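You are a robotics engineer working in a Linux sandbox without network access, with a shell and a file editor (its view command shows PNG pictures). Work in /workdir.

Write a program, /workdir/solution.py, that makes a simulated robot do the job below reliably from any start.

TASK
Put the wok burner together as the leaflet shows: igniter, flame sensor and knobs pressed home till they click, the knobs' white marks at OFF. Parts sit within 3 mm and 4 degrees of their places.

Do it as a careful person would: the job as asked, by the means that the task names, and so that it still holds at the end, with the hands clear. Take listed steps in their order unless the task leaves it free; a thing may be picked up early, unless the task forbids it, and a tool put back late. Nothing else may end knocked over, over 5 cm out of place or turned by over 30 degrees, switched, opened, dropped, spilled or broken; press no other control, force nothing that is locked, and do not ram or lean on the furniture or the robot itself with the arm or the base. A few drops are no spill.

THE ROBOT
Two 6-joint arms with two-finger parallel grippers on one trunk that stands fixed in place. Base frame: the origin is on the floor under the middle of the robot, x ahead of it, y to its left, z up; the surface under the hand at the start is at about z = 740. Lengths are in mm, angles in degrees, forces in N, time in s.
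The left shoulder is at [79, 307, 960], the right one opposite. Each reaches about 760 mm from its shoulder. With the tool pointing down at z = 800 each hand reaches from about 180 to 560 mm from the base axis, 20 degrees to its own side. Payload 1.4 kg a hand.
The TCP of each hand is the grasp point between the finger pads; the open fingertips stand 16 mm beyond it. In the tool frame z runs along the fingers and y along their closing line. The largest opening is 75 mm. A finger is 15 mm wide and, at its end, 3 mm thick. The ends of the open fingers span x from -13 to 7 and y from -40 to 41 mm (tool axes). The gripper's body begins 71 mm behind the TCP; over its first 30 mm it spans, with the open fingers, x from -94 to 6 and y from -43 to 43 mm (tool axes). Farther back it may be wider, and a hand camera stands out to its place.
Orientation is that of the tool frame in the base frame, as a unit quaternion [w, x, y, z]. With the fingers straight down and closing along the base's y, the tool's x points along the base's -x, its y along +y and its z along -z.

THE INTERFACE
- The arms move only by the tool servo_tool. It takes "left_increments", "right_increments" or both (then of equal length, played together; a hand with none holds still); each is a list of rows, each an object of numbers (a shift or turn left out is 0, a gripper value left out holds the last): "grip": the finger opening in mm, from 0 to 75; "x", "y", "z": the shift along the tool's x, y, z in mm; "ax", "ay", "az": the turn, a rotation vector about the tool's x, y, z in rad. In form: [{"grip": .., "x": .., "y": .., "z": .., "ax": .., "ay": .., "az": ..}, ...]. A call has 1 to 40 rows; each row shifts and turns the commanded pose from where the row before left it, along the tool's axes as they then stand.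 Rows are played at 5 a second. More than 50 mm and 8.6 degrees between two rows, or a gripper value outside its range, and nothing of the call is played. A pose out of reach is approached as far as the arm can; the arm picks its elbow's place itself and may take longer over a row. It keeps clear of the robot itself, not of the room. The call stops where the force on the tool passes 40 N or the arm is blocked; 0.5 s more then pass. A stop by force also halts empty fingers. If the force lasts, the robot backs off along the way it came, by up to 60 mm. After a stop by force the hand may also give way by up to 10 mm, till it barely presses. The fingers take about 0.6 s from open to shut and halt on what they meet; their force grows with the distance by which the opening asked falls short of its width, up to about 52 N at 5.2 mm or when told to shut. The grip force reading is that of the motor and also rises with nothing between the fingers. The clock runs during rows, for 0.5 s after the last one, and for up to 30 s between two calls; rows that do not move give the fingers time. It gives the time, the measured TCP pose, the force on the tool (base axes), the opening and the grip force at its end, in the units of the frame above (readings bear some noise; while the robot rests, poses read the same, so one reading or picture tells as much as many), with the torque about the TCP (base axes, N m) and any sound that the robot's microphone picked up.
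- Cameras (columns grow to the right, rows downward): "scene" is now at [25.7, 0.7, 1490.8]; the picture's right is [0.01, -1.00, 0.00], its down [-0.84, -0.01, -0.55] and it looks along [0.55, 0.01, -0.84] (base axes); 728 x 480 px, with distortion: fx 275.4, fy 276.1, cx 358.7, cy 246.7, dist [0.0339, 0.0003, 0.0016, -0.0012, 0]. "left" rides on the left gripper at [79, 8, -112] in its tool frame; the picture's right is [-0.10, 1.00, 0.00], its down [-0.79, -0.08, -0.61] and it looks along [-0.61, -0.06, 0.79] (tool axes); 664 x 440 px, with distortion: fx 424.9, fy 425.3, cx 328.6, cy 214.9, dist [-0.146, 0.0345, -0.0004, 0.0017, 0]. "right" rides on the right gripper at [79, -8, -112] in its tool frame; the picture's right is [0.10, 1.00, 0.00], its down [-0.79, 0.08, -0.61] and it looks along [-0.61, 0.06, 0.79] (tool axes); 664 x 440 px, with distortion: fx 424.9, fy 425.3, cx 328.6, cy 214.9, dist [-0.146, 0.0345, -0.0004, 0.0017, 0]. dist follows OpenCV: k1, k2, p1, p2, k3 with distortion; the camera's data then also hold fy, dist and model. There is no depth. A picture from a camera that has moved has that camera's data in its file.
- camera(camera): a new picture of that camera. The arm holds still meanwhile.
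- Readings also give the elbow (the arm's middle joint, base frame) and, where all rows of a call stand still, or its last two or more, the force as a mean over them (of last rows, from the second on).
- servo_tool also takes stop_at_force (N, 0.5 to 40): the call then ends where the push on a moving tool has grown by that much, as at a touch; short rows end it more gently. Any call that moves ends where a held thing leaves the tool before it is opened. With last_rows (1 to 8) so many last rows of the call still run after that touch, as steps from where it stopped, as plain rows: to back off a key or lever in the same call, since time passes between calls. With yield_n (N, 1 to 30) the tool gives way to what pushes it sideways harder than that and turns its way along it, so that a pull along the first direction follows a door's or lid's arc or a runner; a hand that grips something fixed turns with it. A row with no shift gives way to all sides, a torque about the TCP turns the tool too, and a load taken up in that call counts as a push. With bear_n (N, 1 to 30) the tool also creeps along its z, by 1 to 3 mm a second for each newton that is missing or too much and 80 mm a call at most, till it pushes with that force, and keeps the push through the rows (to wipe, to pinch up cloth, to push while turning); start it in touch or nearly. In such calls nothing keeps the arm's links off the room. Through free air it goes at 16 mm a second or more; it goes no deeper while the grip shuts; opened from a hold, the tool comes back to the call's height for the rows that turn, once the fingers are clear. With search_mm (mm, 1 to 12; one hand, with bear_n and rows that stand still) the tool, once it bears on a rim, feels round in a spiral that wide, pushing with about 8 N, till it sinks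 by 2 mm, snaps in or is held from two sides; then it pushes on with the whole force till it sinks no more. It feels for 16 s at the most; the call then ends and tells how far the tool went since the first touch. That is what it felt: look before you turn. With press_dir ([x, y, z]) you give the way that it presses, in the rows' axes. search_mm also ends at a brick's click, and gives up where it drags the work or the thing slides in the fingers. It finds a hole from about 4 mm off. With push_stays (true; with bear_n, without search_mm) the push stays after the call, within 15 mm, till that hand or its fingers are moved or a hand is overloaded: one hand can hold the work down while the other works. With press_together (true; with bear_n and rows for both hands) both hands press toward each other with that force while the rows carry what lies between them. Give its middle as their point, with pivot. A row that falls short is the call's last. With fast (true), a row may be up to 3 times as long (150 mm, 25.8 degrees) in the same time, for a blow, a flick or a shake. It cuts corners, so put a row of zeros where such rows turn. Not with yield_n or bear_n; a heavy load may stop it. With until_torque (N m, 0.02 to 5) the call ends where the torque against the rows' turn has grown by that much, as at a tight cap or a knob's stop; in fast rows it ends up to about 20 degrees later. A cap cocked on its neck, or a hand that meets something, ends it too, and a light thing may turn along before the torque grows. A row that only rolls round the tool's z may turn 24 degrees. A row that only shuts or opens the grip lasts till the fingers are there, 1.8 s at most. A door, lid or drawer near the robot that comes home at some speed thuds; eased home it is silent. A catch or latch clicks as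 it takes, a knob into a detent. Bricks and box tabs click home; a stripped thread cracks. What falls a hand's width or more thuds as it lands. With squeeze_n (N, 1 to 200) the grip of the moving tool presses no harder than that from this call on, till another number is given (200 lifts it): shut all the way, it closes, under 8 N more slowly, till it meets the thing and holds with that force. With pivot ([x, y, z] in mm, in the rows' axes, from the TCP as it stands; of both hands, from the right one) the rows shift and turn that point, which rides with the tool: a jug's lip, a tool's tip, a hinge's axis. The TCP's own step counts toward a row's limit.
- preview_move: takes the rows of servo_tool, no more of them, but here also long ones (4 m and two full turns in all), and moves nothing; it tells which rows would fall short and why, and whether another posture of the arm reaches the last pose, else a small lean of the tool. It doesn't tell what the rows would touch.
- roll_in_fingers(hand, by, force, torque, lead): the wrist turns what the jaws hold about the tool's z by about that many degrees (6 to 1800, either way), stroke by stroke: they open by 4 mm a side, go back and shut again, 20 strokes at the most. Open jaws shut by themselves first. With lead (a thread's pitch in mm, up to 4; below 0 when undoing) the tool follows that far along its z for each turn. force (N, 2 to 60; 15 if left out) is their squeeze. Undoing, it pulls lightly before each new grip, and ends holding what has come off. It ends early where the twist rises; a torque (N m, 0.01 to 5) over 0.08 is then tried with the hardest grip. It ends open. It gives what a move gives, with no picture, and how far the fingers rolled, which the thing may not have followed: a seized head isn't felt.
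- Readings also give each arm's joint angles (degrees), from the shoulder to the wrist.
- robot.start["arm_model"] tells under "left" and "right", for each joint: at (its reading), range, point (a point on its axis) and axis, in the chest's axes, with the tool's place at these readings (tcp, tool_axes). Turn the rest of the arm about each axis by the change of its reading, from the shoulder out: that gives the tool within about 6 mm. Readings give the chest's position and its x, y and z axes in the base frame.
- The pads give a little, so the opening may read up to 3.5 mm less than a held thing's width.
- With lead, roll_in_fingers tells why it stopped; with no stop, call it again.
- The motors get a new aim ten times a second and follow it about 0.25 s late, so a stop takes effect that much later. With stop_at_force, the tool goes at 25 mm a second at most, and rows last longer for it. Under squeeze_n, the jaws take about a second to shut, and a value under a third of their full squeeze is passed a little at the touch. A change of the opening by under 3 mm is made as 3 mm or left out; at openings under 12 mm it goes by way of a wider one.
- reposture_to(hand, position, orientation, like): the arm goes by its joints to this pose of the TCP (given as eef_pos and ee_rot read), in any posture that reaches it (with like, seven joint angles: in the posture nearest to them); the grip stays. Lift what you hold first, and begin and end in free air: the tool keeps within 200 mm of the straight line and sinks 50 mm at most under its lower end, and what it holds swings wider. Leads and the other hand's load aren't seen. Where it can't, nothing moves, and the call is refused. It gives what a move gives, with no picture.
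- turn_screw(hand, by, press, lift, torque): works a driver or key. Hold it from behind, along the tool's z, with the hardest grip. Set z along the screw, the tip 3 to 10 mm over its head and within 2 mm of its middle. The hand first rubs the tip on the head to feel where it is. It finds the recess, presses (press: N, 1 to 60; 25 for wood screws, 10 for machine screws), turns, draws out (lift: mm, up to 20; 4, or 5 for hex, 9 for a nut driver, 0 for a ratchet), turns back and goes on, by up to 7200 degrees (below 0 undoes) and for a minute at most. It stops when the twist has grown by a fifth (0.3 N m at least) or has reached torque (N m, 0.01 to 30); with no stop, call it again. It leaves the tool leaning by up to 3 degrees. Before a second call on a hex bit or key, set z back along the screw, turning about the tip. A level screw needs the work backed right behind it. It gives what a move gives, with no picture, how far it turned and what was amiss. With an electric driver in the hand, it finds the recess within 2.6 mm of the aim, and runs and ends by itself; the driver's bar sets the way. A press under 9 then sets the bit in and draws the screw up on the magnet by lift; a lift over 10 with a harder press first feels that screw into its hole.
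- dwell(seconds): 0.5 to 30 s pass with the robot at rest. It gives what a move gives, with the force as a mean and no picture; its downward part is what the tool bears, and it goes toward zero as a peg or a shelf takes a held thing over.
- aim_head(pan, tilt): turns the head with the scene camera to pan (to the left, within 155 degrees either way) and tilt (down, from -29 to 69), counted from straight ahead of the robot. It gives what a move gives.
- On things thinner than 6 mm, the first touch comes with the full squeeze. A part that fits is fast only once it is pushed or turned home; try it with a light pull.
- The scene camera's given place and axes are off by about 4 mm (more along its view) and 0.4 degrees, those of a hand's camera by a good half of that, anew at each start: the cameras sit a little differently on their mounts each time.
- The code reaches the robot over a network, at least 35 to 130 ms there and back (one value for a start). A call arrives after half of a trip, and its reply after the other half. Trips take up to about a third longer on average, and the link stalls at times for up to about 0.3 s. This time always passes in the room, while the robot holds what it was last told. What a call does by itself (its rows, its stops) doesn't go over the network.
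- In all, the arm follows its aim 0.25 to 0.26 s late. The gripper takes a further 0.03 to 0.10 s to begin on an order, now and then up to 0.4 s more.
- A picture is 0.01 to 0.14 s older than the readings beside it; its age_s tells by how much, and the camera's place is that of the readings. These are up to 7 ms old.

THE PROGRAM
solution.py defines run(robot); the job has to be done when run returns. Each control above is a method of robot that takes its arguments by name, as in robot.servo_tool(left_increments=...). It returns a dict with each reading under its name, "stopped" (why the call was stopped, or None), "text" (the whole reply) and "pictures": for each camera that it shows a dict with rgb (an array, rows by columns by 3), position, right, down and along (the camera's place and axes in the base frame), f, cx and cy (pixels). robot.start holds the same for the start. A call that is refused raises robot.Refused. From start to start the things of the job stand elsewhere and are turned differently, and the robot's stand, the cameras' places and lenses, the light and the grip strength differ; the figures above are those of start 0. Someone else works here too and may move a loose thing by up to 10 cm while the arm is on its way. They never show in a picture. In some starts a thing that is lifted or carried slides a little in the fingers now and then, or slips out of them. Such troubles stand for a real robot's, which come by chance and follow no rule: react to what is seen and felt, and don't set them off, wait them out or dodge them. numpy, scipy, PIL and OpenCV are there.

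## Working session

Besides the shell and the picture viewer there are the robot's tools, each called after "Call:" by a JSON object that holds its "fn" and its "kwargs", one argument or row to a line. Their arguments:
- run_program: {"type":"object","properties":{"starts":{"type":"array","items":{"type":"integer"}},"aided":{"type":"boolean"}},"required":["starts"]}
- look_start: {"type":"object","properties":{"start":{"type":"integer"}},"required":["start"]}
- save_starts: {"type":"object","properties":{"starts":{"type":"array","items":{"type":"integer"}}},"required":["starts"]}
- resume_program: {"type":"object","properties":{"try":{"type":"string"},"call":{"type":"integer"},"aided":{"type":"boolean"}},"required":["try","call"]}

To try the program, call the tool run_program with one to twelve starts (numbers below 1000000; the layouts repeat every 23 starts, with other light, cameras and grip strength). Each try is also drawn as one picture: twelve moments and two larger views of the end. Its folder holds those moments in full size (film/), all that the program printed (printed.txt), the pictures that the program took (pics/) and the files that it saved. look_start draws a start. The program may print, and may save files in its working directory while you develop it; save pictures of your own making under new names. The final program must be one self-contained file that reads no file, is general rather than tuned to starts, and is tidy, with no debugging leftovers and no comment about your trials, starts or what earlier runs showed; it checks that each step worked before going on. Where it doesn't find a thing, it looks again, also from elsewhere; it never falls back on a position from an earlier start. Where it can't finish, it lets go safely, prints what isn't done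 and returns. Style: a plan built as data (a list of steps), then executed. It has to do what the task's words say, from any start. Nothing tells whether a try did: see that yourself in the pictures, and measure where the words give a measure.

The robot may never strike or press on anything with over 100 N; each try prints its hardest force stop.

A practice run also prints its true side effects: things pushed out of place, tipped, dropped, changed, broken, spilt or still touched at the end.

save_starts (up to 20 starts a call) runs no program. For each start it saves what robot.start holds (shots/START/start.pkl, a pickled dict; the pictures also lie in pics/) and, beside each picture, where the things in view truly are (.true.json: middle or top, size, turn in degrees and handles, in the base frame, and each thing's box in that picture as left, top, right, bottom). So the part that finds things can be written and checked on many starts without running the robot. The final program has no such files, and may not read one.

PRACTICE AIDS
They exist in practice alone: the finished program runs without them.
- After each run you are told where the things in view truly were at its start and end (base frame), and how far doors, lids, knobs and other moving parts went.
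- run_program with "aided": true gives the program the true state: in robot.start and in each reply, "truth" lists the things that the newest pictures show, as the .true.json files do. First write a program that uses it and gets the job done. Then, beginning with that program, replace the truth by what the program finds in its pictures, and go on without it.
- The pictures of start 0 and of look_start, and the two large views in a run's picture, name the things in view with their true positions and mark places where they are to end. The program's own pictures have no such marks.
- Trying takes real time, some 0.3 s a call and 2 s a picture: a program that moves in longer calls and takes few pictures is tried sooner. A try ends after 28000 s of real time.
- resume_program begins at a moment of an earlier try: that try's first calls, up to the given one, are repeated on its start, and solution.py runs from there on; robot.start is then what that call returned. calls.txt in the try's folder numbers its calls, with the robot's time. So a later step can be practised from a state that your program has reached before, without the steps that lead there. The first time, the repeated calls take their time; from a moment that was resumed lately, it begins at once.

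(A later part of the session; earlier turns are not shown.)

```bash
cd /workdir && cat src/h_scene.py
```

```text
# ---------------------------------------------------------------- seeing

GLIMPSED, SEEN, SURE, CERTAIN = 0.25, 0.5, 0.75, 0.88
# Where to look, from a tray's middle, and how far the hand is turned.
FIRST_VIEWS = [(-70, 0, 0), (80, 70, -20), (80, -70, 20)]
LATER_VIEWS = [(220, 70, -15), (220, -70, 15), (-110, 0, 0), (0, 170, 0), (0, -170, 0), (300, 0, 0)]
AROUND = [(0, 0, 0), (0, 80, -25), (0, -80, 25), (100, 0, 0), (-100, 0, 0)]
# The turn and the least lean of the hand for a close look at a fallen part.
CLOSE_VIEWS, CLOSE, FARTHEST = [(-40, 0), (0, 25), (40, 0)], 290, 730
# What a held part may have done: how far it has slid down, how much it may differ from that, and how unlikely it is.
FAST = 0, sigmas((0.15, 0.1, 0.15), 0.4), 1
SLIDES = [(way, sigmas((2, 0.3, 3), (0.8, 6, 0.8)), 1.2) for way in (0, 7, 14, 21)]
LYING_FLAT = sigmas((30, 30, 0.3), (0.2, 0.2, 15))


def views_from(place, offsets, distance=370):
    return [(place[:2] + (x, y), distance, turn) for x, y, turn in offsets]


class Scene:
    """The things that have been found, kept up to date from the hands' cameras."""

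    def __init__(self, robot):
        self.robot, self.belief = robot, Belief()
        self.mover = Mover(robot, self.belief)
        self.things, self.trays, self.base = [], [], Thing(self.belief, BASE)
        self.parts = [Thing(self.belief, seat.kind.stored or seat.kind.shape, seat.kind) for seat in SEATS]

    def floor(self, places):
        """The height of the table or tray at these places."""
        heights = np.full(len(places), TABLE)
        for tray in self.trays:
            inside = (np.abs(apply(inv(tray.frame()), places)[:, :2]) < TRAY_HALF).all(1)
            heights[inside] = TABLE + TRAY_FLOOR
        return heights

    def table_edge(self):
        return min([tray.frame()[0, 3] - TRAY_TO_EDGE for tray in self.trays], default=0)

    def site_frame(self, site):
        return pose(site.on.frame()[:3, 3], self.base.frame()[:3, :3]) @ site.local

    def surroundings(self, arm, but=None):
        to_camera, other = inv(arm.camera.frame()), self.mover.other(arm)
        return ([(hand_shadow(round(arm.opening)), inv(arm.camera.local()))]
                + [(shape, to_camera @ other.frame()) for shape in (HAND, hand_shadow(round(other.opening)))]
                + [(thing.shape, to_camera @ thing.frame()) for thing in self.things if thing is not but])

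    def forget(self, thing):
        self.things = [other for other in self.things if other is not thing]

    def track(self, picture, arm, thing, others, least=SEEN):
        """Corrects the thing's pose if the picture shows it; gives how many edges speak for it."""
        fit = thing.fit(picture, arm.camera, others)
        thing.score = fit.score if fit.count >= 10 else None
        if fit.count >= 10 and fit.score > least:
            thing.learn(arm.camera, fit)
        return fit.evidence

    def watchers(self, arm, part):
        """The hands to look with. The one that holds a support sees it edge on, so the waiting one helps."""
        return [other for other in self.mover.parked - {arm} if part.kind is SUPPORT] + [arm]

    def track_load(self, arm, may_slide):
        """A held part counts as fast in the fingers unless the pictures are clearly against that."""
        part, belief, outcomes = arm.load, self.belief, []
        views = [(self.look(eye, but=part), eye) for eye in (self.watchers(arm, part) if may_slide else [arm])]
        anchor, mean, covariance, about = part.anchor, belief.mean, belief.covariance, inv(part.local())[:3, 3]
        for way, play, doubt in [FAST, *SLIDES * may_slide]:
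            part.anchor = shifted(anchor, -way * arm.frame()[2, :3] * (1, 0, 1))
            belief.mean, belief.covariance = mean.copy(), covariance.copy()
            part.loosen(play, about)
            evidence = sum(self.track(picture, eye, part, self.surroundings(eye, part), GLIMPSED) for picture, eye in views)
            outcomes.append(((evidence + 25) / doubt, part.anchor, belief.mean, belief.covariance))
        _, part.anchor, belief.mean, belief.covariance = max(outcomes, key=lambda outcome: outcome[0])

    def look(self, arm, gripping=False, shaded=None, but=None):
        """Takes a picture and updates all that it shows; `shaded` is a thing in the shadow of the fingers."""
        picture = Picture(self.robot.camera(camera=arm.side)["pictures"][arm.side])
        picture.mask(hand_shadow(round(arm.opening)).solids, inv(arm.camera.local()))
        if not gripping and not arm.load:
            arm.fingers.shape = finger_borders(arm.opening)
            self.track(picture, arm, arm.fingers, [], SURE)
        to_camera, in_view = inv(arm.camera.frame()), []
        for thing in self.things:
            if thing is not arm.load and thing is not but:
                thing.score = None
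                points = apply(to_camera @ thing.frame(), thing.shape.points)
                points = points[picture.contains(points)]
                if len(points) > 10:
                    in_view.append(((1 / points[:, 2]).sum(), thing))
        for _, thing in sorted(in_view, key=lambda pair: -pair[0]):
            if thing.parent is self.belief:
                thing.loosen(sigmas((0.15, 0.15, 0), (0, 0, 3 / thing.shape.reach)))
            self.track(picture, arm, thing, self.surroundings(arm, thing), GLIMPSED if thing is shaded else SEEN)
        return picture

    def look_at(self, place, distance, turn=0, least_lean=0):
        """Looks at a place from about that far with the nearer hand, as steeply as it can; gives the picture and arm."""
        arm = self.mover.arms[int(place[1] < self.mover.middle)]
        self.mover.park(self.mover.other(arm))
        self.mover.shut(arm)
        is_close = distance <= CLOSE
        place = np.array([*place, TABLE][:3])
        sight = arm.camera.local()[:3, :3] @ unit(np.array([0, -0.28 if is_close else -0.1, 1]))
        for share, lean in itertools.product((1, 0.5, 0), range(least_lean, 40 if is_close else 60, 5)):
            tool = tool_pose((0, 0, 0), arm.outward(place) + share * turn, lean)
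            way = tool[:3, :3] @ sight
            tool[:3, 3] = place - apply(tool, arm.camera.local()[:3, 3]) - distance * way
            tool[:3, 3] += max(TRAVEL_HEIGHT - tool[2, 3], 0) * (way / way[2] if is_close else UP)
            if arm.chain.inverse(tool) is not None:
                break
        with contextlib.suppress(Failed):
            self.mover.travel(arm, tool)
        return self.look(arm), arm

    def guesses(self, picture, arm, shape, centre, radius, turns):
        """Upright poses around the centre at which the picture's colours suit the shape, best first."""
        to_camera, step = inv(arm.camera.frame()), np.clip(shape.reach / 13, 2.5, 8)
        places, rated = grid(centre, radius, step), []
        places[:, 2] = TABLE if shape.reach > 100 else self.floor(places)
        places = places[(places[:, 0] > self.table_edge()) & picture.contains(apply(to_camera, places + shape.middle[2] * UP))]
        for spots in tiles(places, 50 * step):
            twists = np.c_[(spots - spots.mean(0)) @ to_camera[:3, :3].T, 0 * spots]
            for turn in turns:
                ratings = picture.rate(shape, to_camera @ pose(spots.mean(0), yaw=turn), twists, 0.9 * step)
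                rated += [(ratings[k], spots[k], turn) for k in np.argsort(-ratings)[:25] if ratings[k] > 0.35]
        kept = []
        for _, spot, turn in sorted(rated, key=lambda entry: -entry[0]):
            if all(np.linalg.norm(spot - other) > 3 * step or abs(wrap(turn - its)) > 30 for other, its in kept):
                kept.append((spot, turn))
                yield pose(spot, yaw=turn)

    def is_taken(self, shape, frame):
        """Whether the shape would stand inside a known thing."""
        return any(clearance(shape, frame, thing.shape, thing.frame()) < -2.5 or (
            shape is thing.shape and np.linalg.norm(gap(frame, thing.frame())[:3]) < 0.6 * shape.reach)
            for thing in self.things if (thing.shape is TRAY) == (shape is TRAY) and not (shape is BASE and thing.was_taken))

    def weigh(self, picture, arm, thing, guess):
        """Fits a thing from a guess in the camera's frame; gives how convincing that is, and the fit."""
        shape, place = thing.shape, arm.camera.frame() @ guess
        level = pose((*place[:2, 3], TABLE if shape.reach > 100 else self.floor(place[None, :3, 3])[0]), yaw=yaw_of(place))
        thing.put(self.belief, level, LYING_FLAT * [1, 1, 1, 1, 1, not thing.is_round])
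        fit = picture.fit(shape, *thing.expected(arm.camera), self.surroundings(arm), guess, 12 if shape is TRAY else 5)
        if fit.count < 0.55 * shape.contour(fit.frame).is_outline.sum():
            return 0.0, fit
        return (fit.score + picture.rate(shape, fit.frame, np.zeros((1, 6)), 1.5 + shape.reach / 100)[0]) / 2, fit

    def search(self, picture, arm, things, centre, radius):
        """Seeks things in the picture, around the centre; those that are there join the known things, best first."""
        options, to_camera = [], inv(arm.camera.frame())
        for shape, thing in {thing.shape: thing for thing in things}.items():
            turns = [0] if thing.is_round else range(0, 180 if shape is TRAY else 360, 6 if shape.reach > 100 else 12)
            guesses = (guess for guess in self.guesses(picture, arm, shape, centre, radius, turns)
                       if not self.is_taken(shape, guess))
            guesses = list(itertools.islice(guesses, 2 + 4 * sum(other.shape is shape for other in things)))
            if thing.kind is KNOB:
                guesses += [guess @ pose(yaw=180) for guess in guesses]
            options += [(*self.weigh(picture, arm, thing, to_camera @ guess), shape) for guess in guesses]
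        for rating, fit, shape in sorted(options, key=lambda option: -option[0]):
            thing = next((thing for thing in things if thing.shape is shape and thing not in self.things), None)
            if thing and rating > SEEN and not self.is_taken(shape, arm.camera.frame() @ fit.frame):
                thing.score, fit = self.weigh(picture, arm, thing, fit.frame)
                is_astray = thing.kind not in (None, KNOB) and not thing.was_seen and thing.anchor[2, 3] == TABLE
                if thing.score > SURE + 0.1 * is_astray:
                    thing.was_seen = True
                    thing.learn(arm.camera, fit)
                    self.things.append(thing)

    def seek(self, wanted, place, distance, turn=0):
        """Searches a place for those of the things that are not known; a doubtful part gets a closer look."""
        missing = [thing for thing in wanted if thing not in self.things]
        self.search(*self.look_at(place, distance, turn), missing, place, 0.5 * distance)
        for part in [thing for thing in missing if thing in self.things and thing.kind and thing.score < CERTAIN]:
            if distance > CLOSE:
                self.forget(part)
                self.seek(wanted, part.frame()[:2, 3], CLOSE)

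    def find_large(self, thing, near):
        for shift in ((0, 0), (0, 110), (0, -110), (90, 0), (-90, 0)):
            self.seek([thing], np.add(near, shift), 480)
            if thing in self.things:
                return
        raise Failed("the base or a tray is nowhere to be seen")

    def find_base(self):
        if self.base not in self.things:
            self.find_large(self.base, self.base.frame()[:2, 3])

    def survey(self):
        """Finds the trays, the base, and the parts that are in plain view."""
        for arm in self.mover.arms[len(self.trays):]:
            tray = Thing(self.belief, TRAY)
            self.find_large(tray, arm.chain.points[0][:2] + (420, 40))
            self.trays.append(tray)
        x, self.mover.middle = np.mean([tray.frame()[:2, 3] for tray in self.trays], axis=0)
        self.find_large(self.base, (x + 140, self.mover.middle - 1))
        for tray in self.trays[::-1]:
            for view in views_from(tray.frame()[:2, 3], FIRST_VIEWS):
                self.seek(self.parts, *view)

    def view_for(self, part, *viewpoint):
        """A view in which the known things that might pass for the part are masked."""
        picture, arm = self.look_at(*viewpoint)
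        camera, looks = arm.camera.frame(), (BLACK, part.shape.solids[0].look)
        for thing in self.things:
            picture.mask([solid for solid in thing.shape.solids if solid.look in looks], inv(camera) @ thing.frame())
        return View(picture, camera, self.surroundings(arm))

    def confirm(self, part):
        """Forgets the part unless close looks from two sides show it where it is thought to be."""
        scores = []
        for view in CLOSE_VIEWS[::2]:
            self.look_at(apply(part.frame(), part.shape.middle), CLOSE, *view)
            scores.append(part.score or 0)
        if np.mean(scores) < SEEN:
            self.forget(part)

    def suspects(self, part, views, relief):
        """The spots at which the fallen part may lie, with likely poses: under where it last was, and what views show."""
        shape = part.shape
        hints = tipped_poses(shape, part.frame(), relief)
        spots = [np.mean([apply(hint, shape.middle) for hint in hints], axis=0)]
        yield spots[0], hints
        for place, distance, turn in views:
            view = [self.view_for(part, place, distance, turn)]
            guesses = distinct(resting_poses(view, part.kind, relief, place, distance / 2, 90), shape, shape.reach, 12)
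            for guess in distinct([polished(view, shape, guess) for guess in guesses], shape, 2 * shape.reach, 3, 0.6):
                spot = apply(guess, shape.middle)
                is_near = any(math.hypot(*(spot - arm.chain.points[0])[:2]) < FARTHEST for arm in self.mover.arms)
                if is_near and spot[0] > self.table_edge() and np.linalg.norm(spot - spots, axis=1).min() > 0.6 * shape.reach:
                    spots.append(spot)
                    yield spot, []

    def recover(self, part, views):
        """Seeks a part that has fallen: it may lie any way up and on other things, most likely near where it last was."""
        best, relief = Finding(SEEN), Relief(self.things)
        for spot, hints in self.suspects(part, views, relief):
            found = make_out([self.view_for(part, spot, CLOSE, *view) for view in CLOSE_VIEWS], part.kind, relief, spot, hints)
            nearness = math.exp(-math.hypot(*(spot - part.frame()[:3, 3])[:2]) / 150)
            best = max(best, found._replace(rating=found.rating + 0.25 * nearness - 0.1), key=lambda found: found.rating)
            if best.rating > SURE:
                break
        if best.frame is not None:
            part.put(self.belief, best.frame, np.zeros(6))
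            part.loosen(sigmas(1.5, 2.5), part.shape.middle)
            self.things.append(part)

    def find(self, parts):
        """Gives those of the parts whose place is known; looks where they last were, and all around, for at least one."""
        views = [view for part in parts if part.was_seen for view in views_from(part.frame()[:2, 3], AROUND, 330)]
        for offsets in (LATER_VIEWS[:3], FIRST_VIEWS + LATER_VIEWS[3:]):
            views += [view for tray in self.trays[::-1] for view in views_from(tray.frame()[:2, 3], offsets)]
        views += views_from(self.base.frame()[:2, 3], LATER_VIEWS[:3] + FIRST_VIEWS)
        if parts[0].was_taken and parts[0] not in self.things:
            self.recover(parts[0], sorted(views, key=lambda view: np.linalg.norm(view[0] - parts[0].frame()[:2, 3])))
        for view in views:
            if not any(part in self.things or part.was_taken for part in parts):
                self.seek(self.parts, *view)
        known = [part for part in parts if part in self.things]
        if not known:
            raise Failed(f"the {parts[0].kind.name} is nowhere to be seen")
        return known
```

```bash
cd /workdir && cat src/a_math.py src/b_solids.py src/c_models.py
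```

```text
import contextlib
import functools
import itertools
import math
from collections import namedtuple

import cv2
import numpy as np
from scipy.sparse.csgraph import shortest_path
from scipy.spatial import ConvexHull
from scipy.spatial.transform import Rotation

# Lengths are in mm and forces in N. A pose is a 4 x 4 matrix.
TABLE = 740.0
UP = np.array([0.0, 0.0, 1.0])


class Failed(Exception):
    """A step did not work out."""


# ---------------------------------------------------------------- poses

def rot(vector):
    return cv2.Rodrigues(np.asarray(vector, float))[0]


def rotvec(matrix):
    return Rotation.from_matrix(matrix[:3, :3]).as_rotvec()


def pose(place=(0, 0, 0), axes=None, yaw=0.0):
    out = np.eye(4)
    out[:3, :3] = rot(UP * math.radians(yaw)) if axes is None else axes
    out[:3, 3] = place
    return out


def inv(frame):
    axes = frame[:3, :3].T
    return pose(-axes @ frame[:3, 3], axes)


def apply(frame, points):
    return np.asarray(points, float) @ frame[:3, :3].T + frame[:3, 3]


def nudged(frame, twist):
    """The pose shifted by twist[:3] and turned about its own origin by twist[3:]."""
    return pose(frame[:3, 3] + twist[:3], rot(twist[3:]) @ frame[:3, :3])


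def shifted(frame, shift):
    return pose(frame[:3, 3] + shift, frame[:3, :3])


def gap(start, end):
    """The twist that nudges start to end."""
    return np.r_[end[:3, 3] - start[:3, 3], rotvec(end[:3, :3] @ start[:3, :3].T)]


def yaw_of(frame):
    return math.degrees(math.atan2(frame[1, 0], frame[0, 0]))


def tilt_of(frame):
    return math.degrees(math.acos(np.clip(frame[2, 2], -1, 1)))


def wrap(degrees):
    return (degrees + 180) % 360 - 180


def heading(degrees):
    return np.array([math.cos(math.radians(degrees)), math.sin(math.radians(degrees)), 0.0])


def unit(vectors):
    return vectors / np.maximum(np.linalg.norm(vectors, axis=-1, keepdims=True), 1e-9)


def tool_pose(place, yaw, lean):
    """Fingers down, leaning by `lean` degrees towards the heading `yaw`, closing level."""
    axes = rot(UP * math.radians(yaw)) @ rot([0, -math.radians(lean), 0]) @ np.diag([-1.0, 1.0, -1.0])
    return pose(place, axes)


# ---------------------------------------------------------------- solids and their edges

BLACK, WARM, GREEN, WHITE, METAL, HIDDEN = range(6)


def edge_rows(points, along, face_a, face_b, rounding, look):
    """Edge samples: point, direction, normals of the two faces, rounding radius, look."""
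    count = len(points)
    columns = [np.broadcast_to(v, (count, 3)) for v in (points, along, face_a, face_b)]
    return np.c_[np.hstack(columns), np.full(count, rounding), np.full(count, look)]


def spread(length):
    count = int(3 + 1.31 * math.sqrt(length))
    return (np.arange(count)[:, None] + 0.5) / count


class Tube:
    """An upright cylinder, hollow if it has a bore."""

    def __init__(self, radius, low, high, look, bore=0.0, at=(0, 0), rounding=0.8):
        self.radius, self.low, self.high, self.bore = radius, low, high, bore
        self.look, self.rounding, self.at = look, rounding, np.array([*at, 0.0])

    def edges(self):
        rows = []
        for radius, side in ((self.radius, 1), (self.bore, -1)):
            if radius:
                turn = 2 * np.pi * spread(50 * radius)
                out = np.c_[np.cos(turn), np.sin(turn), 0 * turn]
                for height, face in ((self.high, UP), (self.low, -UP)):
                    rows.append(edge_rows(self.at + radius * out + height * UP, np.cross(UP, out),
                                          side * out, face, self.rounding, self.look))
        return np.vstack(rows)

    def flanks(self, eye):
        """The two lines where the wall turns away from the eye."""
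        towards = (eye - self.at) * [1, 1, 0]
        cosine = min(self.radius / max(np.linalg.norm(towards), 1e-6), 0.999)
        towards = unit(towards)
        heights = self.low + 1 + (self.high - self.low - 2) * spread(self.high - self.low)
        rows = []
        for side in (1, -1):
            out = cosine * towards + side * math.sqrt(1 - cosine ** 2) * np.cross(UP, towards)
            rows.append(edge_rows(self.at + self.radius * out + heights * UP, UP, unit(out + 0.2 * towards),
                                  unit(out - 0.2 * towards), 0.0, self.look))
        return np.vstack(rows)

    def blocks(self, points, eye):
        """Which lines from the points to the eye pass through the solid."""
        start, way = points - self.at, eye - points
        rise = np.where(np.abs(way[:, 2]) < 1e-6, 1e-6, way[:, 2])
        ends = np.sort((np.array([self.low, self.high]) - start[:, 2:]) / rise[:, None], axis=1).clip(0, 1)
        a, b, c = (way[:, :2] ** 2).sum(1) + 1e-9, (start * way)[:, :2].sum(1), (start[:, :2] ** 2).sum(1)
        t = np.c_[ends, np.clip(-b / a, ends[:, 0], ends[:, 1])]
        square = a[:, None] * t * t + 2 * b[:, None] * t + c[:, None]
        return (ends[:, 1] > ends[:, 0]) & (square.min(1) < self.radius ** 2) & (square.max(1) > self.bore ** 2)

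    def distance(self, points):
        local = points - self.at
        radial = np.hypot(local[:, 0], local[:, 1])
        sideways = np.maximum(radial - self.radius, self.bore - radial if self.bore else -np.inf)
        return np.maximum(sideways, np.maximum(local[:, 2] - self.high, self.low - local[:, 2]))


class Hull:
    """A convex solid around some corners."""

    def __init__(self, corners, look, rounding=0.8):
        self.corners, self.look, self.rounding = np.asarray(corners, float), look, rounding
        self.hull = ConvexHull(self.corners)
        self.planes = self.hull.equations[np.unique(self.hull.equations.round(4), axis=0, return_index=True)[1]]

    def edges(self):
        rows = {}
        for face, corners in enumerate(self.hull.simplices):
            for k, other in enumerate(self.hull.neighbors[face]):
                one, two = self.hull.equations[[face, other], :3]
                ends = tuple(sorted(np.delete(corners, k)))
                if one @ two < 0.995:
                    a, b = self.corners[list(ends)]
                    points = a + (b - a) * (0.06 + 0.88 * spread(np.linalg.norm(b - a)))
                    rows[ends] = edge_rows(points, unit(b - a), one, two, self.rounding, self.look)
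        return np.vstack([rows[ends] for ends in sorted(rows)])

    def blocks(self, points, eye):
        height = points @ self.planes[:, :3].T + self.planes[:, 3]
        slope = (eye - points) @ self.planes[:, :3].T
        cross = -height / np.where(np.abs(slope) < 1e-9, 1e-9, slope)
        return np.where(slope < -1e-9, cross, 0).max(1).clip(0) < np.where(slope >= -1e-9, cross, 1).min(1).clip(None, 1)

    def distance(self, points):
        return (points @ self.planes[:, :3].T + self.planes[:, 3]).max(1)


def box(half_x, half_y, low, high, look, frame=np.eye(4), rounding=0.8):
    corners = list(itertools.product((-half_x, half_x), (-half_y, half_y), (low, high)))
    return Hull(apply(frame, corners), look, rounding)


def stroke(corners, facing, look):
    """The border of a flat patch; seen from the side that it faces, the patch lies on the left."""
    corners, rows = np.asarray(corners, float), []
    for a, b in zip(corners, corners[1:]):
        along = unit(b - a)
        out = unit(np.cross(along, facing))
        points = a + (b - a) * (0.05 + 0.9 * spread(np.linalg.norm(b - a)))
        rows.append(edge_rows(points, along, unit(0.01 * out + facing), unit(0.01 * out - facing), 0.0, look))
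    return np.vstack(rows)


def rectangle(x0, x1, y0, y1, height, look):
    return stroke([(x, y, height) for x, y in ((x0, y0), (x1, y0), (x1, y1), (x0, y1), (x0, y0))], UP, look)


Contour = namedtuple("Contour", "place along out look is_outline")


class Shape:
    """Solids and painted borders that belong together, true to within `tolerance`."""

    def __init__(self, solids, borders=(), tolerance=0.15):
        self.solids, self.tolerance = solids, tolerance
        shown = [solid for solid in solids if solid.look != HIDDEN]
        self.tubes = [solid for solid in shown if isinstance(solid, Tube) and solid.high - solid.low > 4]
        self.rows = np.vstack([solid.edges() for solid in shown] + list(borders))
        self.points = np.vstack([solid.edges() for solid in solids] + list(borders))[:, :3]
        self.middle = (self.points.min(0) + self.points.max(0)) / 2
        self.reach = np.linalg.norm(self.points - self.middle, axis=1).max() + 3
        self.top = self.points[:, 2].max()

    def contour(self, frame, others=()):
        """The edge points that an eye at the origin sees of the shape at `frame`, among other placed shapes."""
        eye = inv(frame)[:3, 3]
        rows = np.vstack([self.rows] + [tube.flanks(eye) for tube in self.tubes])
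        point, along, one, two = (rows[:, k:k + 3] for k in (0, 3, 6, 9))
        sight, look = unit(eye - point), rows[:, 13].astype(int)
        facing = np.c_[(one * sight).sum(1), (two * sight).sum(1)]
        is_outline = facing.min(1) < 0.08
        middle, out = unit(one + two), unit(np.cross(along, sight))
        out *= np.where((out * middle).sum(1) < 0, -1, 1)[:, None]
        bulge = np.where(is_outline[:, None], out, middle)
        place = point + rows[:, 12:13] * (bulge - middle / np.maximum((one * middle).sum(1), 0.3)[:, None])
        before, beside = apply(frame, point + 0.5 * bulge + 0.8 * sight), apply(frame, point + 1.5 * out)
        keep = np.flatnonzero((facing.max(1) > 0.03) & (np.abs((along * sight).sum(1)) < 0.95))
        for other, other_frame in [(self, frame), *others]:
            back = inv(other_frame)
            keep = keep[~other.blocks(apply(back, before[keep]), back[:3, 3])]
            is_outline[keep] &= ~other.blocks(apply(back, 3 * beside[keep]), back[:3, 3], look[keep])
        return Contour(apply(frame, place[keep]), along[keep] @ frame[:3, :3].T, out[keep] @ frame[:3, :3].T,
                       look[keep], (is_outline & (look != METAL))[keep])

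    def blocks(self, points, eye, looks=None):
        """Which lines from the points to the eye meet a solid (of their own look, if looks are given)."""
        way = eye - points
        t = (((self.middle - points) * way).sum(1) / (way * way).sum(1)).clip(0, 1)
        near = np.linalg.norm(points + t[:, None] * way - self.middle, axis=1) < self.reach
        out = np.zeros(len(points), bool)
        for solid in self.solids:
            asked = near if looks is None else near & (looks == solid.look)
            if asked.any():
                out[asked] |= solid.blocks(points[asked], eye)
        return out

    def distance(self, points):
        return min(solid.distance(points).min() for solid in self.solids)


def clearance(shape, frame, other, other_frame):
    """Roughly the gap between two placed shapes; below zero where they overlap."""
    relative = inv(other_frame) @ frame
    apart = np.linalg.norm(apply(relative, shape.middle) - other.middle) - shape.reach - other.reach
    if apart > 10:
        return apart
    return min(other.distance(apply(relative, shape.points)), shape.distance(apply(inv(relative), other.points)))


# ---------------------------------------------------------------- the things of the job and the hand

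PLATE = 70.0
BASE_HALF = np.array([130.0, 145.0, 0.0])
BURNER = np.array([0.0, 30.0, 0.0])
SLOTS = [pose(BURNER + 105 * heading(turn) + PLATE * UP, yaw=turn) for turn in (45, 135, 225, 315)]
SPINDLES = [pose((x, -110, 74)) for x in (-55, 55)]
BASE = Shape([box(*BASE_HALF[:2], 10, PLATE - 0.3, HIDDEN), Tube(20, PLATE, 77, METAL, 0, BURNER[:2], 1.5),
              Tube(9.8, PLATE, 82, WHITE, 6.2, (-72, 30)), Tube(9.8, PLATE, 82, WARM, 6.2, (72, 30))]
             + [box(18.5, 9.5, 0, 16, BLACK, slot) for slot in SLOTS]
             + [Tube(4, 74, 86, WARM, 0, spindle[:2, 3]) for spindle in SPINDLES]
             + [Tube(9, PLATE, 74, METAL, 0, spindle[:2, 3]) for spindle in SPINDLES],
             [rectangle(x, x + 99.3, -138, -72.7, PLATE, WHITE) for x in (-121.2, 21.9)])

TRAY_HALF, TRAY_FLOOR, TRAY_TO_EDGE = np.array([135.0, 159.5]), 4.0, 205.0
TRAY = Shape([box(130, 155, 0, TRAY_FLOOR - 0.3, HIDDEN)]
             + [box(2, 155, 0, 9.5, HIDDEN, pose((x, 0, 0))) for x in (-132, 132)]
             + [box(130, 2, 0, 9.5, HIDDEN, pose((0, y, 0))) for y in (-156.5, 156.5)],
             [rectangle(-135, 135, -159.5, 159.5, 10, GREEN)], tolerance=1.0)

# A grip: the width between the fingers, how low their tips go on the part, how far the tips reach past the spot that
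# they hold, where that spot lies on the part, and the hand's headings that suit it.
Grip = namedtuple("Grip", "width floor depth spot turns", defaults=((0, 0), (0,)))
ANY_TURN, LENGTHWISE = tuple(range(0, 360, 15)), (0, 180)
SLOT_GRIP = Grip(19, 3.0, 9)

# A pinch picks up a part that has fallen over: the width, the spot held, and the part's axis that the fingers close along.
Pinch = namedtuple("Pinch", "width spot axis")
X, Y, Z = range(3)

# A kind of part: `entry` is how deep it sinks into its seat, `clicks` whether it has to be pressed home, and `stored`
# its shape together with the holder that it stands in on the tray.
Kind = namedtuple("Kind", "name shape grips pinches entry is_round clicks stored", defaults=(True, False, None))


def pin(name, look, tip):
    top = [Tube(4, 29, 31, METAL, rounding=0.3), Tube(tip, 31, 42, METAL)]
    return Kind(name, Shape([Tube(6, 0, 29, look), *top]), [Grip(12, 16, 8)], [Pinch(12, (0, 0, 5), X)], 12, clicks=True,
                stored=Shape([Tube(6, 11, 29, look), *top, Tube(10, 0, 12, METAL, 7)]))


IGNITER, SENSOR = pin("igniter", WHITE, 1.6), pin("flame sensor", WARM, 2.9)
BODY = Kind("burner body", Shape([Tube(52, 0, 15.5, METAL), Tube(52, 15.5, 16, WHITE, rounding=0.2),
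                                  Tube(37, 16, 23, METAL, 33), Tube(11, 16, 36, METAL, rounding=2)]),
            [Grip(22, 19, 9)], [Pinch(22, (0, 0, 30), X), Pinch(16, (45, 0, 8), Z)], 7)
OUTER_CROWN = Kind("outer crown", Shape([Tube(52, 0, 17, WARM, 38)]), [Grip(14, 9, 5, (0, y)) for y in (-45, 45)],
                   [Pinch(14, (45, 0, 8.5), X), Pinch(17, (45, 0, 8.5), Z)], 7)
CAP_RING = Kind("outer cap ring", Shape([Tube(54, 7, 13, BLACK, 32.7), Tube(37, 0, 7, BLACK, 32.7)]),
                [Grip(21, 2, 7, (0, y)) for y in (-43.5, 43.5)],
                [Pinch(21, (43.5, 0, 8.5), X), Pinch(6, (47, 0, 10), Z)], 7)
INNER_CROWN = Kind("inner crown", Shape([Tube(19, 0, 28, WARM, 12.4)]), [Grip(38, 15, 7)],
                   [Pinch(38, (0, 0, 7), X), Pinch(28, (12, 0, 14), Z)], 20)
INNER_CAP = Kind("inner cap", Shape([Tube(21, 7, 13.4, BLACK), Tube(11, 0, 7, BLACK)]), [Grip(42, 3.5, 7)],
                 [Pinch(42, (0, 0, 9), X), Pinch(22, (0, 0, 3), X), Pinch(13, (5, 0, 7), Z)], 7)
SUPPORT_ARM = Hull([(x, y, z) for x, heights in ((-14.8, (46, 65.8)), (-60.3, (55.8, 62.7)))
                    for z in heights for y in (-6, 6)], BLACK, 0.6)
POST_AND_ARM = [box(14.8, 6, 0, 66, BLACK, rounding=0.6), SUPPORT_ARM]
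SUPPORT = Kind("pan support", Shape(POST_AND_ARM),
               [Grip(12, 38, 16, (0, 0), LENGTHWISE), Grip(12, 43, 14, (-20, 0), LENGTHWISE)],
               [Pinch(width, (0, 0, z), axis) for width, axis in ((30, X), (12, Y)) for z in (10, 25)]
               + [Pinch(12, (-42, 0, 58), axis) for axis in (Y, Z)], 16, False,
               stored=Shape(POST_AND_ARM + [box(18.6, 9.7, 0, 16, METAL)]))
KNOB = Kind("knob", Shape([Tube(21, 0, 12.3, BLACK), box(6.5, 19.6, 10, 30, BLACK, rounding=1.6)],
                          [rectangle(-1.6, 1.6, 2.6, 18.6, 30.6, WHITE)]),
            [Grip(13, 15, 9, (0, 0), (90, 270)), Grip(39, 17, 5, (0, 0), LENGTHWISE), Grip(42, 2.5, 6, (0, 0), ANY_TURN)],
            [Pinch(42, (0, 0, 6), X), Pinch(42, (0, 0, 6), Y), Pinch(13, (0, 0, 22), X), Pinch(30, (0, 0, 15), Z)],
            12, False, True)
BAR_TIPS = [pinch for side in (-1, 1) for pinch in (Pinch(13, (0, 15 * side, 26), X), Pinch(39, (3 * side, 0, 26), Y))]

# A seat: the kind of part that belongs there, the kind that it rests on (None for the base), and its pose from there.
Seat = namedtuple("Seat", "kind on local")
SEATS = ([Seat(IGNITER, None, pose((-72, 30, PLATE))), Seat(SENSOR, None, pose((72, 30, PLATE))),
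          Seat(BODY, None, pose(BURNER + PLATE * UP)), Seat(OUTER_CROWN, BODY, pose(16 * UP)),
          Seat(CAP_RING, OUTER_CROWN, pose(10 * UP)), Seat(INNER_CROWN, BODY, pose(16 * UP)),
          Seat(INNER_CAP, INNER_CROWN, pose(21 * UP))]
         + [Seat(SUPPORT, None, slot) for slot in SLOTS] + [Seat(KNOB, None, spindle) for spindle in SPINDLES])
BARE_SPOTS = [(0, -110, PLATE), (-108, 30, PLATE), (108, 30, PLATE), (0, 122, PLATE)]

FINGERTIP = 15.5
# Levels of a finger in the tool frame: z, its far and near x, and its thickness.
FINGER = [(FINGERTIP, -4, 7, 2), (8, -11, 8, 3), (-18, -30, 9.2, 6.5), (-47, -55, 9.5, 19), (-72, -70, 10, 26)]
CARRIAGE = box(56, 68, -105, -54, BLACK, pose((-44, 0, 0)))
WRIST = box(45, 45, -220, -105, HIDDEN, pose((-44, 0, 0)))
CAMERA = box(22, 30, -26, 8, HIDDEN, pose((79, 0, -112), rot([0, -0.66, 0])))
HAND = Shape([CARRIAGE, WRIST, CAMERA])


def finger_solids(opening, margins):
    levels = [[(x, opening / 2 + y, z + margin) for x in (far - margin, near + margin) for y in (-margin, thick + margin)]
              for (z, far, near, thick), margin in zip(FINGER, margins)]
    return [Hull(np.vstack(piece) * (1, side, 1), BLACK) for side in (1, -1) for piece in (levels[:3], levels[2:])]


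@functools.lru_cache(None)
def finger_bulk(opening):
    """The room that the fingers need."""
    return Shape(finger_solids(opening, (0, 0, 0, 5, 5)))


@functools.lru_cache(None)
def hand_shadow(opening):
    """What the hand hides from its own camera."""
    return Shape(finger_solids(opening, [1.2] * len(FINGER)) + [CARRIAGE])


def finger_borders(opening):
    far = np.array([(-10.1, 0, 9), (-20.4, 0, -4), (-28.9, 0, -18), (-38.5, 0, -33)])
    near = np.array([(8.5, 1.5, 10), (8.2, 2.9, 5), (8.1, 5.3, -9), (9.2, 6.5, -18), (9.3, 12.8, -33)])
    borders = []
    for side in (1, -1):
        for corners, facing in [(near[::-side], (1, 0, 0))] + [(far[::side], (0, -side, 0))] * (opening > 25):
            borders.append(stroke((corners + [0, opening / 2, 0]) * [1, side, 1], facing, BLACK))
    return Shape([], borders)


def pad_spot(depth):
    """The middle of the pads, that far from the fingertips, in the tool frame."""
    return np.array([1.5 - 0.42 * depth, 0, FINGERTIP - depth])


def grip_pose(grip, turn, lean):
    """The tool's pose in the frame of the part that it holds."""
    tool = tool_pose((0, 0, 0), turn, lean)
    spot, lowest = apply(tool, [pad_spot(grip.depth), (FINGER[0][2], 0, FINGERTIP)])
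    return shifted(tool, (*(grip.spot - spot[:2]), grip.floor - lowest[2]))


def pinch_poses(pinch, depth):
    """The tool's poses in the frame of the part, from all around the line that the fingers close along."""
    axes = np.roll(np.eye(3), pinch.axis - Y, axis=0)
    return [pose(pinch.spot, axes @ rot([0, math.radians(turn), 0])) @ pose(yaw=roll) @ pose(-pad_spot(depth))
            for turn in ANY_TURN for roll in LENGTHWISE]
```

```bash
cd /workdir && cat src/d_picture.py src/e_belief.py src/f_arm.py
```

```text
# ---------------------------------------------------------------- pictures (all poses are in the camera's frame)

Fit = namedtuple("Fit", "frame information pull score count evidence")


def tints(colour):
    """Lightness, warmth and greenness."""
    red, green, blue = np.moveaxis(colour, -1, 0)
    total = red + green + blue + 30
    return np.stack([np.log(total), (red - blue) / total, (green - np.maximum(red, blue)) / total], axis=-1)


def likeness(look, inside, outside):
    """From 0 to 1: how well the tints on both sides suit the outline of a thing of that look."""
    light, warm, green = np.moveaxis(inside - outside, -1, 0)
    on_green = outside[..., 2] > 0.05
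    white = np.where(on_green, np.minimum(-15 * green, 5 * light + 1.7), np.maximum(5 * light, -3 * light))
    black = np.maximum(-4 * light, on_green * np.minimum(-15 * green, 1.5 - 4 * light))
    return np.select([look == BLACK, look == WARM, look == GREEN], [black, 12 * warm, 25 * green], white).clip(0, 1)


class Picture:
    def __init__(self, shot):
        self.rgb = cv2.GaussianBlur(np.asarray(shot["rgb"], np.float32), (0, 0), 0.6)
        self.focal = np.array([shot["f"], shot.get("fy", shot["f"])])
        self.centre = np.array([shot["cx"], shot["cy"]])
        self.dist = np.asarray(shot.get("dist", np.zeros(5)), float)
        self.size = np.array(self.rgb.shape[1::-1])
        self.tints = tints(self.rgb)
        self.free = np.pad(np.ones(self.size[::-1] - 4, np.uint8), 2)

    def project(self, points):
        depth = np.maximum(points[..., 2], 1e-3)
        x, y = np.clip(points[..., 0] / depth, -1.3, 1.3), np.clip(points[..., 1] / depth, -1.0, 1.0)
        k1, k2, p1, p2, k3 = self.dist
        r = x * x + y * y
        scale = 1 + r * (k1 + r * (k2 + r * k3))
        return np.stack([x * scale + 2 * p1 * x * y + p2 * (r + 2 * x * x),
                         y * scale + p1 * (r + 2 * y * y) + 2 * p2 * x * y], axis=-1) * self.focal + self.centre

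    def contains(self, points, margin=4):
        pixels = self.project(points)
        return ((pixels > margin) & (pixels < self.size - 1 - margin)).all(-1) & (points[..., 2] > 20)

    def mask(self, solids, frame):
        for solid in solids:
            pixels = self.project(apply(frame, solid.edges()[:, :3]))
            cv2.fillConvexPoly(self.free, cv2.convexHull(pixels.astype(np.int32)), 0)

    def rate(self, shape, frame, twists, depth, share=0.6):
        """How well the colours `depth` inside and outside of the outline suit each nudge of the frame.

        It counts against a nudge that less than this share of the outline is in the open.
        """
        contour = shape.contour(frame)
        chosen = np.flatnonzero(contour.is_outline)
        chosen = chosen[::len(chosen) // 70 + 1]
        look, turns = contour.look[chosen], Rotation.from_rotvec(twists[:, 3:]).as_matrix()
        found, free = [], 1
        for side in (-1, 1):
            arms = contour.place[chosen] + side * depth * contour.out[chosen] - frame[:3, 3]
            pixels = self.project(arms @ turns.transpose(0, 2, 1) + (frame[:3, 3] + twists[:, :3])[:, None])
            u, v = np.moveaxis((pixels + 0.5).clip(0, self.size - 1).astype(int), -1, 0)
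            found.append(self.tints[v, u])
            free = free * self.free[v, u]
        coloured = np.maximum(found[0][..., 1] / 0.1, found[0][..., 2] / 0.04)
        own = np.select([look == WARM, look == GREEN], [found[0][..., 1] / 0.1, 1], 2 - coloured).clip(0, 1)
        return (likeness(look, *found) * own * free).sum(1) / np.maximum(free.sum(1), share * len(chosen) + 1)

    def slopes(self, contour, origin):
        """For each edge point: its pixel, its outward normal, and how far a twist moves it along that normal."""
        pixels = self.project(contour.place)
        moves = np.stack([self.project(contour.place + 0.1 * axis) - pixels for axis in np.eye(3)], axis=2) / 0.1
        normals = unit(np.einsum("nij,nj->ni", moves, contour.along)[:, ::-1] * [-1, 1])
        slopes = np.einsum("ni,nij->nj", normals, moves)
        side = np.where((slopes * contour.out).sum(1) < 0, -1, 1)[:, None]
        return pixels, normals * side, np.c_[slopes, np.cross(contour.place - origin, slopes)] * side

    def nearest_edges(self, contour, pixels, normals, scale):
        """Along each normal: the offset of the most likely edge, and how likely it is."""
        steps = np.arange(-int(3 * scale) - 3, int(3 * scale) + 4.0)
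        line = pixels[:, None] + steps[:, None] * normals[:, None]
        aside = 1.3 * normals[:, None, ::-1] * [-1, 1]
        strips = [cv2.remap(self.rgb, (line + k * aside).astype(np.float32), None, cv2.INTER_LINEAR,
                            borderMode=cv2.BORDER_REPLICATE) for k in (-1, 0, 1)]
        colour = sum(strips) / 3
        step = np.linalg.norm(colour[:, 1:-3] - colour[:, 3:-1], axis=2)
        sideways = np.linalg.norm(strips[0] - strips[2], axis=2)[:, 2:-2]
        contrast = np.maximum(step - 0.7 * sideways, 0) ** 2 / (colour.mean(2)[:, 2:-2] + 12)
        suits = likeness(contour.look[:, None], tints(colour[:, :-4]), tints(colour[:, 4:]))
        match = contrast / (contrast + 1.5) * np.where(contour.is_outline[:, None], suits, 0.4)
        before, here, after = step[:, :-2], step[:, 1:-1], step[:, 2:]
        offsets = steps[3:-3] + (0.5 * (before - after) / np.minimum(before - 2 * here + after, -1e-6)).clip(-0.5, 0.5)
        weights = match[:, 1:-1] * (here >= before) * (here > after) * np.exp(-0.5 * (offsets / scale) ** 2)
        best = np.arange(len(pixels)), weights.argmax(1)
        return offsets[best], weights[best]

    def visible(self, shape, frame, others):
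        contour = shape.contour(frame, others)
        keep = self.contains(contour.place)
        return Contour(*(column[keep] for column in contour))

    def fit(self, shape, expected, covariance, others, frame, scale):
        """Draws the shape from `frame` onto the edges, first from `scale` pixels away, mindful of what was expected."""
        drawn = None
        for scale in [*np.geomspace(scale, 1.3, 2 + int(2.5 * math.log(scale))), 1.3]:
            if drawn is None or np.abs(gap(drawn, frame) * [1, 1, 1, 50, 50, 50]).max() > 1:
                drawn, contour = frame, self.visible(shape, frame, others)
            if len(contour.place) < 8:
                return Fit(frame, np.zeros((6, 6)), np.zeros(6), 0.0, 0, 0.0)
            moved = contour._replace(place=apply(frame @ inv(drawn), contour.place))
            pixels, normals, slopes = self.slopes(moved, frame[:3, 3])
            offsets, weights = self.nearest_edges(contour, pixels, normals, scale)
            trust = weights / (0.5 * scale ** 2 + shape.tolerance ** 2 * (slopes[:, :3] ** 2).sum(1))
            information = slopes.T @ (slopes * trust[:, None])
            pull = slopes.T @ (trust * offsets) + information @ gap(expected, frame)
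            twist = covariance @ np.linalg.solve(np.eye(6) + information @ covariance, pull)
            frame = nudged(expected, twist)
        found, count = np.minimum(weights / 0.5, 1), contour.is_outline.sum()
        return Fit(frame, information, pull - information @ twist, found[contour.is_outline].sum() / (count + 2), count,
                   found.sum())

    def follow(self, shape, expected, covariance, others):
        """The best fit near the expected pose; where that is vague, poses are tried at random first."""
        slopes = self.slopes(self.visible(shape, expected, others), expected[:3, 3])[2]
        doubt = math.sqrt(((slopes @ covariance) * slopes).sum() / max(len(slopes), 1))
        fits = [self.fit(shape, expected, covariance, others, expected, np.clip(1.5 * doubt, 2, 8))]
        if doubt > 2 and fits[0].score < 0.8:
            values, vectors = np.linalg.eigh(covariance)
            draws = np.random.default_rng(0).normal(0, 1.4, (2500, 6))
            twists = (draws * np.sqrt(values.clip(0))) @ vectors.T
            scale = np.clip(0.4 * doubt, 3, 6)
            ratings = self.rate(shape, expected, twists, scale * expected[2, 3] / self.focal[0])
            for k in np.argsort(0.002 * (draws ** 2).sum(1) - ratings)[:3]:
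                fits.append(self.fit(shape, expected, covariance, others, nudged(expected, twists[k]), scale))
        return max(fits, key=lambda fit: fit.evidence)


# ---------------------------------------------------------------- what is believed about poses

def sigmas(shift, turn):
    """Six standard deviations, from one or three in mm and one or three in degrees."""
    return np.r_[np.broadcast_to(shift, 3), np.radians(np.broadcast_to(turn, 3))]


def carried(slopes, arm):
    """How a frame moves that rides at the offset `arm` on a frame that moves by `slopes`."""
    return np.vstack([slopes[:3] + np.cross(slopes[3:].T, arm).T, slopes[3:]])


def turned(frame):
    return np.kron(np.eye(2), frame[:3, :3])


def sight_noise(shape, frame):
    """How far a fit may be off as a whole, because the shape is not quite true."""
    sight, turn = unit(frame[:3, 3]), shape.tolerance / shape.reach
    noise = np.diag(np.repeat([shape.tolerance ** 2, turn ** 2], 3))
    noise[:3, :3] += np.outer(sight, sight) * (turn * np.linalg.norm(frame[:3, 3])) ** 2
    return noise


class Belief:
    """A Kalman filter over the small corrections to every pose and to the arms' readings."""

    def __init__(self):
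        self.mean, self.covariance = np.zeros(0), np.zeros((0, 0))

    def reserve(self, deviations):
        index = np.arange(len(deviations)) + len(self.mean)
        self.mean = np.r_[self.mean, np.zeros(len(index))]
        self.covariance = np.pad(self.covariance, (0, len(index)))
        self.fade(index, 0.0, deviations)
        return index

    def fade(self, index, kept, deviations):
        """Forgets all but the share `kept` of what is known about these corrections."""
        self.mean[index] *= kept
        self.covariance[index] *= kept
        self.covariance[:, index] *= kept
        self.covariance[index, index] += (1 - kept ** 2) * np.square(deviations)

    def learn(self, observe, fit, noise):
        """Takes in a fit of the pose that observe() gives together with its slopes."""
        prior = self.mean
        for _ in range(3):
            frame, slopes = observe()
            spread = slopes @ self.covariance @ slopes.T + noise
            gain = self.covariance @ slopes.T @ np.linalg.inv(np.eye(6) + fit.information @ spread)
            self.mean = prior + gain @ (fit.pull - fit.information @ (gap(fit.frame, frame) + slopes @ (prior - self.mean)))
        covariance = self.covariance - gain @ fit.information @ slopes @ self.covariance
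        self.covariance = (covariance + covariance.T) / 2

    def locate(self):
        """The root of all poses: the robot's base frame."""
        return np.eye(4), np.zeros((6, len(self.mean)))


class Thing:
    """A shape whose pose is estimated relative to what carries it."""

    def __init__(self, belief, shape, kind=None):
        self.belief, self.shape, self.kind = belief, shape, kind
        self.is_round = bool(kind and kind.is_round)
        self.index = belief.reserve(np.zeros(6))
        self.parent, self.anchor, self.score = None, np.eye(4), None
        self.was_seen = self.was_taken = self.has_clicked = False

    def put(self, parent, anchor, deviations):
        self.parent, self.anchor = parent, anchor
        self.belief.fade(self.index, 0.0, deviations)

    def local(self):
        return nudged(self.anchor, self.belief.mean[self.index])

    def locate(self):
        """The pose, and how it changes with the belief's corrections."""
        outer, slopes = self.parent.locate()
        frame = outer @ self.local()
        slopes = carried(slopes, frame[:3, 3] - outer[:3, 3])
        slopes[:, self.index] += turned(outer)
        return frame, slopes

    def frame(self):
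        return self.locate()[0]

    def relative_to(self, other):
        (frame, slopes), (outer, outer_slopes) = self.locate(), other.locate()
        return inv(outer) @ frame, turned(outer).T @ (slopes - carried(outer_slopes, frame[:3, 3] - outer[:3, 3]))

    def attach(self, parent):
        change = np.eye(len(self.belief.mean))
        self.anchor, change[self.index] = self.relative_to(parent)
        self.parent = parent
        self.belief.mean[self.index] = 0
        self.belief.covariance = change @ self.belief.covariance @ change.T

    def loosen(self, deviations, about=(0, 0, 0)):
        """Allows for a move along and around the parent's axes, through the thing's own point `about`."""
        moves = carried(np.diag(deviations), -self.local()[:3, :3] @ about)
        self.belief.covariance[np.ix_(self.index, self.index)] += moves @ moves.T

    def expected(self, camera):
        """The pose at which the camera should see the thing, and its covariance."""
        frame, slopes = self.relative_to(camera)
        return frame, slopes @ self.belief.covariance @ slopes.T + sight_noise(self.shape, frame)

    def fit(self, picture, camera, others):
        return picture.follow(self.shape, *self.expected(camera), others)

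    def learn(self, camera, fit):
        self.belief.learn(lambda: self.relative_to(camera), fit, sight_noise(self.shape, fit.frame))


# ---------------------------------------------------------------- the arms

JOINTS = [0, 1, 3, 4, 5, 6]
STIFFNESS = np.array([80, 80, 80, 10, 10, 10.0]) * 1000
DRIFT, SWIVEL_PLAY = sigmas(1.0, 0.25), math.radians(0.11)
MOST_INWARD, LEAST_BENT = np.radians([67, 18])


def angle_about(axis, start, end):
    start, end = start - axis * (axis @ start), end - axis * (axis @ end)
    return math.atan2(np.linalg.det([axis, start, end]), start @ end)


class Chain:
    """Kinematics: a swivel, three parallel hinges, and two wrist joints whose axes meet."""

    def __init__(self, model, chest):
        self.at, self.limits = np.radians(model["at"])[JOINTS], np.radians(model["range"])[JOINTS]
        self.points = np.array(model["point"])[JOINTS] + chest
        self.axes = unit(np.array(model["axis"])[JOINTS])
        self.tool = pose(model["tcp"] + chest, Rotation.from_matrix(np.transpose(model["tool_axes"])).as_matrix())
        self.wrist = self.points[4] + self.axes[4] * (self.axes[4] @ (self.points[5] - self.points[4]))
        self.limits += np.radians([3, -3])
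        self.limits[0, 1], self.limits[2, 0] = MOST_INWARD, LEAST_BENT

    def forward(self, joints):
        """The tool's pose, and each joint's place and axis."""
        frame, points, axes = np.eye(4), [], []
        for point, axis, turn in zip(self.points, self.axes, joints - self.at):
            points.append(apply(frame, point))
            axes.append(frame[:3, :3] @ axis)
            turning = rot(axis * turn)
            frame = frame @ pose(point - turning @ point, turning)
        return frame @ self.tool, np.array(points), np.array(axes)

    def jacobian(self, joints):
        tool, points, axes = self.forward(joints)
        return np.c_[np.cross(axes, tool[:3, 3] - points), axes].T

    def weight(self, joints):
        """Roughly the torque in N m that the arm's own weight puts on each joint."""
        tool, points, axes = self.forward(joints)
        centres = [points[0], points[1:3].mean(0), points[2:4].mean(0), *points[3:5], apply(tool, (-44, 0, -100))]
        moments = np.cross(np.array(centres) - points[:, None], -UP) * np.array([0, 13, 10, 4, 4, 8])[:, None]
        return np.triu(np.einsum("ij,ikj->ik", axes, moments)).sum(1) / 1000

    def angles(self, tool):
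        """The joint angles for a pose, whatever their limits; the arm stretches towards one that is too far."""
        (swivel, hinge, _, _, side, roll), (foot, shoulder, elbow, knuckle) = self.axes, self.points[:4]
        motion, turns = tool @ inv(self.tool), np.zeros(6)
        wrist = apply(motion, self.wrist) - foot
        turns[0] = angle_about(swivel, self.wrist - foot, wrist)
        back = rot(-swivel * turns[0])
        rest = back @ motion[:3, :3]
        turns[4] = math.acos(np.clip(hinge @ rest @ roll, -1, 1)) * np.sign(angle_about(side, hinge, roll))
        turns[4] -= angle_about(side, hinge, roll)
        bent = rot(side * turns[4])
        pitch = angle_about(hinge, bent @ roll, rest @ roll)
        turns[5] = angle_about(roll, side, (rot(hinge * pitch) @ bent).T @ rest @ side)
        reach = foot + back @ wrist + rot(hinge * pitch) @ (knuckle - self.wrist) - shoulder
        upper, lower = elbow - shoulder, knuckle - elbow
        cosine = (reach @ reach - upper @ upper - lower @ lower) / (2 * math.sqrt((upper @ upper) * (lower @ lower)))
        turns[2] = math.acos(np.clip(cosine, -1, 1)) - angle_about(hinge, upper, lower)
        turns[1] = angle_about(hinge, upper + rot(hinge * turns[2]) @ lower, reach)
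        turns[3] = pitch - turns[1] - turns[2]
        return (self.at + turns + math.pi) % (2 * math.pi) - math.pi

    def inverse(self, tool):
        """The joint angles for a pose, or None where it is out of reach."""
        joints = self.angles(tool)
        return joints if ((joints > self.limits[:, 0]) & (joints < self.limits[:, 1])).all() else None


class Arm:
    """One arm: its readings, the pose that it was last told (`aim`), and where its tool truly is."""

    def __init__(self, robot, belief, side):
        self.belief, self.side, self.load, self.mishaps = belief, side, None, []
        self.chain = Chain(robot.start["arm_model"][side], np.array(robot.start["chest position"]))
        self.offsets = belief.reserve(np.radians(np.full(6, 1.3)))
        self.sag = belief.reserve(np.radians([0, 0.12, 0.15, 0.5, 0.5, 0]))
        self.drift = belief.reserve(DRIFT)
        self.joints, self.swivel = self.chain.at, 0.0
        self.note(robot.start)
        self.aim = self.reading
        shot = robot.start["pictures"][side]
        axes = Rotation.from_matrix(np.c_[shot["right"], shot["down"], shot["along"]]).as_matrix()
        self.camera, self.fingers = Thing(belief, None), Thing(belief, None)
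        self.camera.put(self, inv(self.reading) @ pose(shot["position"], axes), sigmas(2.0, 0.25))
        self.fingers.put(self, np.eye(4), np.zeros(6))

    def note(self, reply):
        turn = Rotation.from_quat(np.roll(reply[self.side + "_ee_rot"], -1))
        self.reading = pose(reply[self.side + "_eef_pos"], turn.as_matrix())
        self.opening = max(reply[self.side + "_opening"], 0.0)
        before, self.joints = self.joints, np.radians(reply[self.side + "_joint angles"])[JOINTS]
        self.belief.fade(self.drift, math.exp(-np.linalg.norm(self.joints - before) / 0.5), DRIFT)
        motor = math.radians(self.outward(apply(self.reading @ inv(self.chain.tool), self.chain.wrist)))
        self.swivel = np.clip(self.swivel, motor - SWIVEL_PLAY, motor + SWIVEL_PLAY)
        self.slack = np.r_[(self.swivel - motor) * self.chain.axes[0, 2], np.zeros(5)]
        self.bends = self.chain.jacobian(self.joints), self.chain.weight(self.joints)

    def error(self, joints, weight):
        """The motion that takes the tool from where it is read to where it is, at these joint angles."""
        bent = joints + self.slack + self.belief.mean[self.offsets] + self.belief.mean[self.sag] * weight
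        return self.chain.forward(bent)[0] @ inv(self.chain.forward(joints)[0])

    def locate(self):
        jacobian, weight = self.bends
        slopes = np.zeros((6, len(self.belief.mean)))
        slopes[:, self.offsets], slopes[:, self.sag], slopes[:, self.drift] = jacobian, jacobian * weight, np.eye(6)
        return nudged(self.error(self.joints, weight) @ self.reading, self.belief.mean[self.drift]), slopes

    def frame(self):
        return self.locate()[0]

    def reading_for(self, tool):
        """What the readings will be when the tool is truly at this pose."""
        joints = self.chain.angles(tool)
        return inv(self.error(joints, self.chain.weight(joints))) @ tool

    def leaning(self, reading, force):
        """The aim that makes the soft joints push with this force while the tool stays at that reading."""
        joints = self.chain.angles(reading)
        bent = joints + self.chain.jacobian(joints)[:3].T @ force / STIFFNESS
        return self.chain.forward(bent)[0] @ inv(self.chain.forward(joints)[0]) @ reading

    def outward(self, place):
        """The heading from the arm's foot to a place."""
        away = place - self.chain.points[0]
        return math.degrees(math.atan2(away[1], away[0]))

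    def in_reach(self, reading):
        """The pose, moved towards or away from the arm's foot, or else turned a little, till it is in reach."""
        outward = heading(self.outward(reading[:3, 3]))
        turns = [0 * UP] + [size * axis for size in (0.1, 0.25) for axis in (np.cross(outward, UP), UP, -UP)]
        for turn, way in itertools.product(turns, sorted(range(-300, 300, 2), key=abs)):
            moved = nudged(reading, np.r_[way * outward, turn])
            if self.chain.inverse(moved) is not None:
                return moved
        raise Failed("a pose is out of reach")

    def nearest(self, tool):
        """The pose that the tool can truly take, or one close by but hardly sideways of it; None if there is none."""
        outward = heading(self.outward(tool[:3, 3]))
        near = (shifted(tool, way * outward) for way in (0, -3, 3, -6, -10, -15, -20) if abs(way * outward @ tool[:3, 1]) < 5)
        return next((moved for moved in near if self.chain.inverse(self.reading_for(moved)) is not None), None)
```

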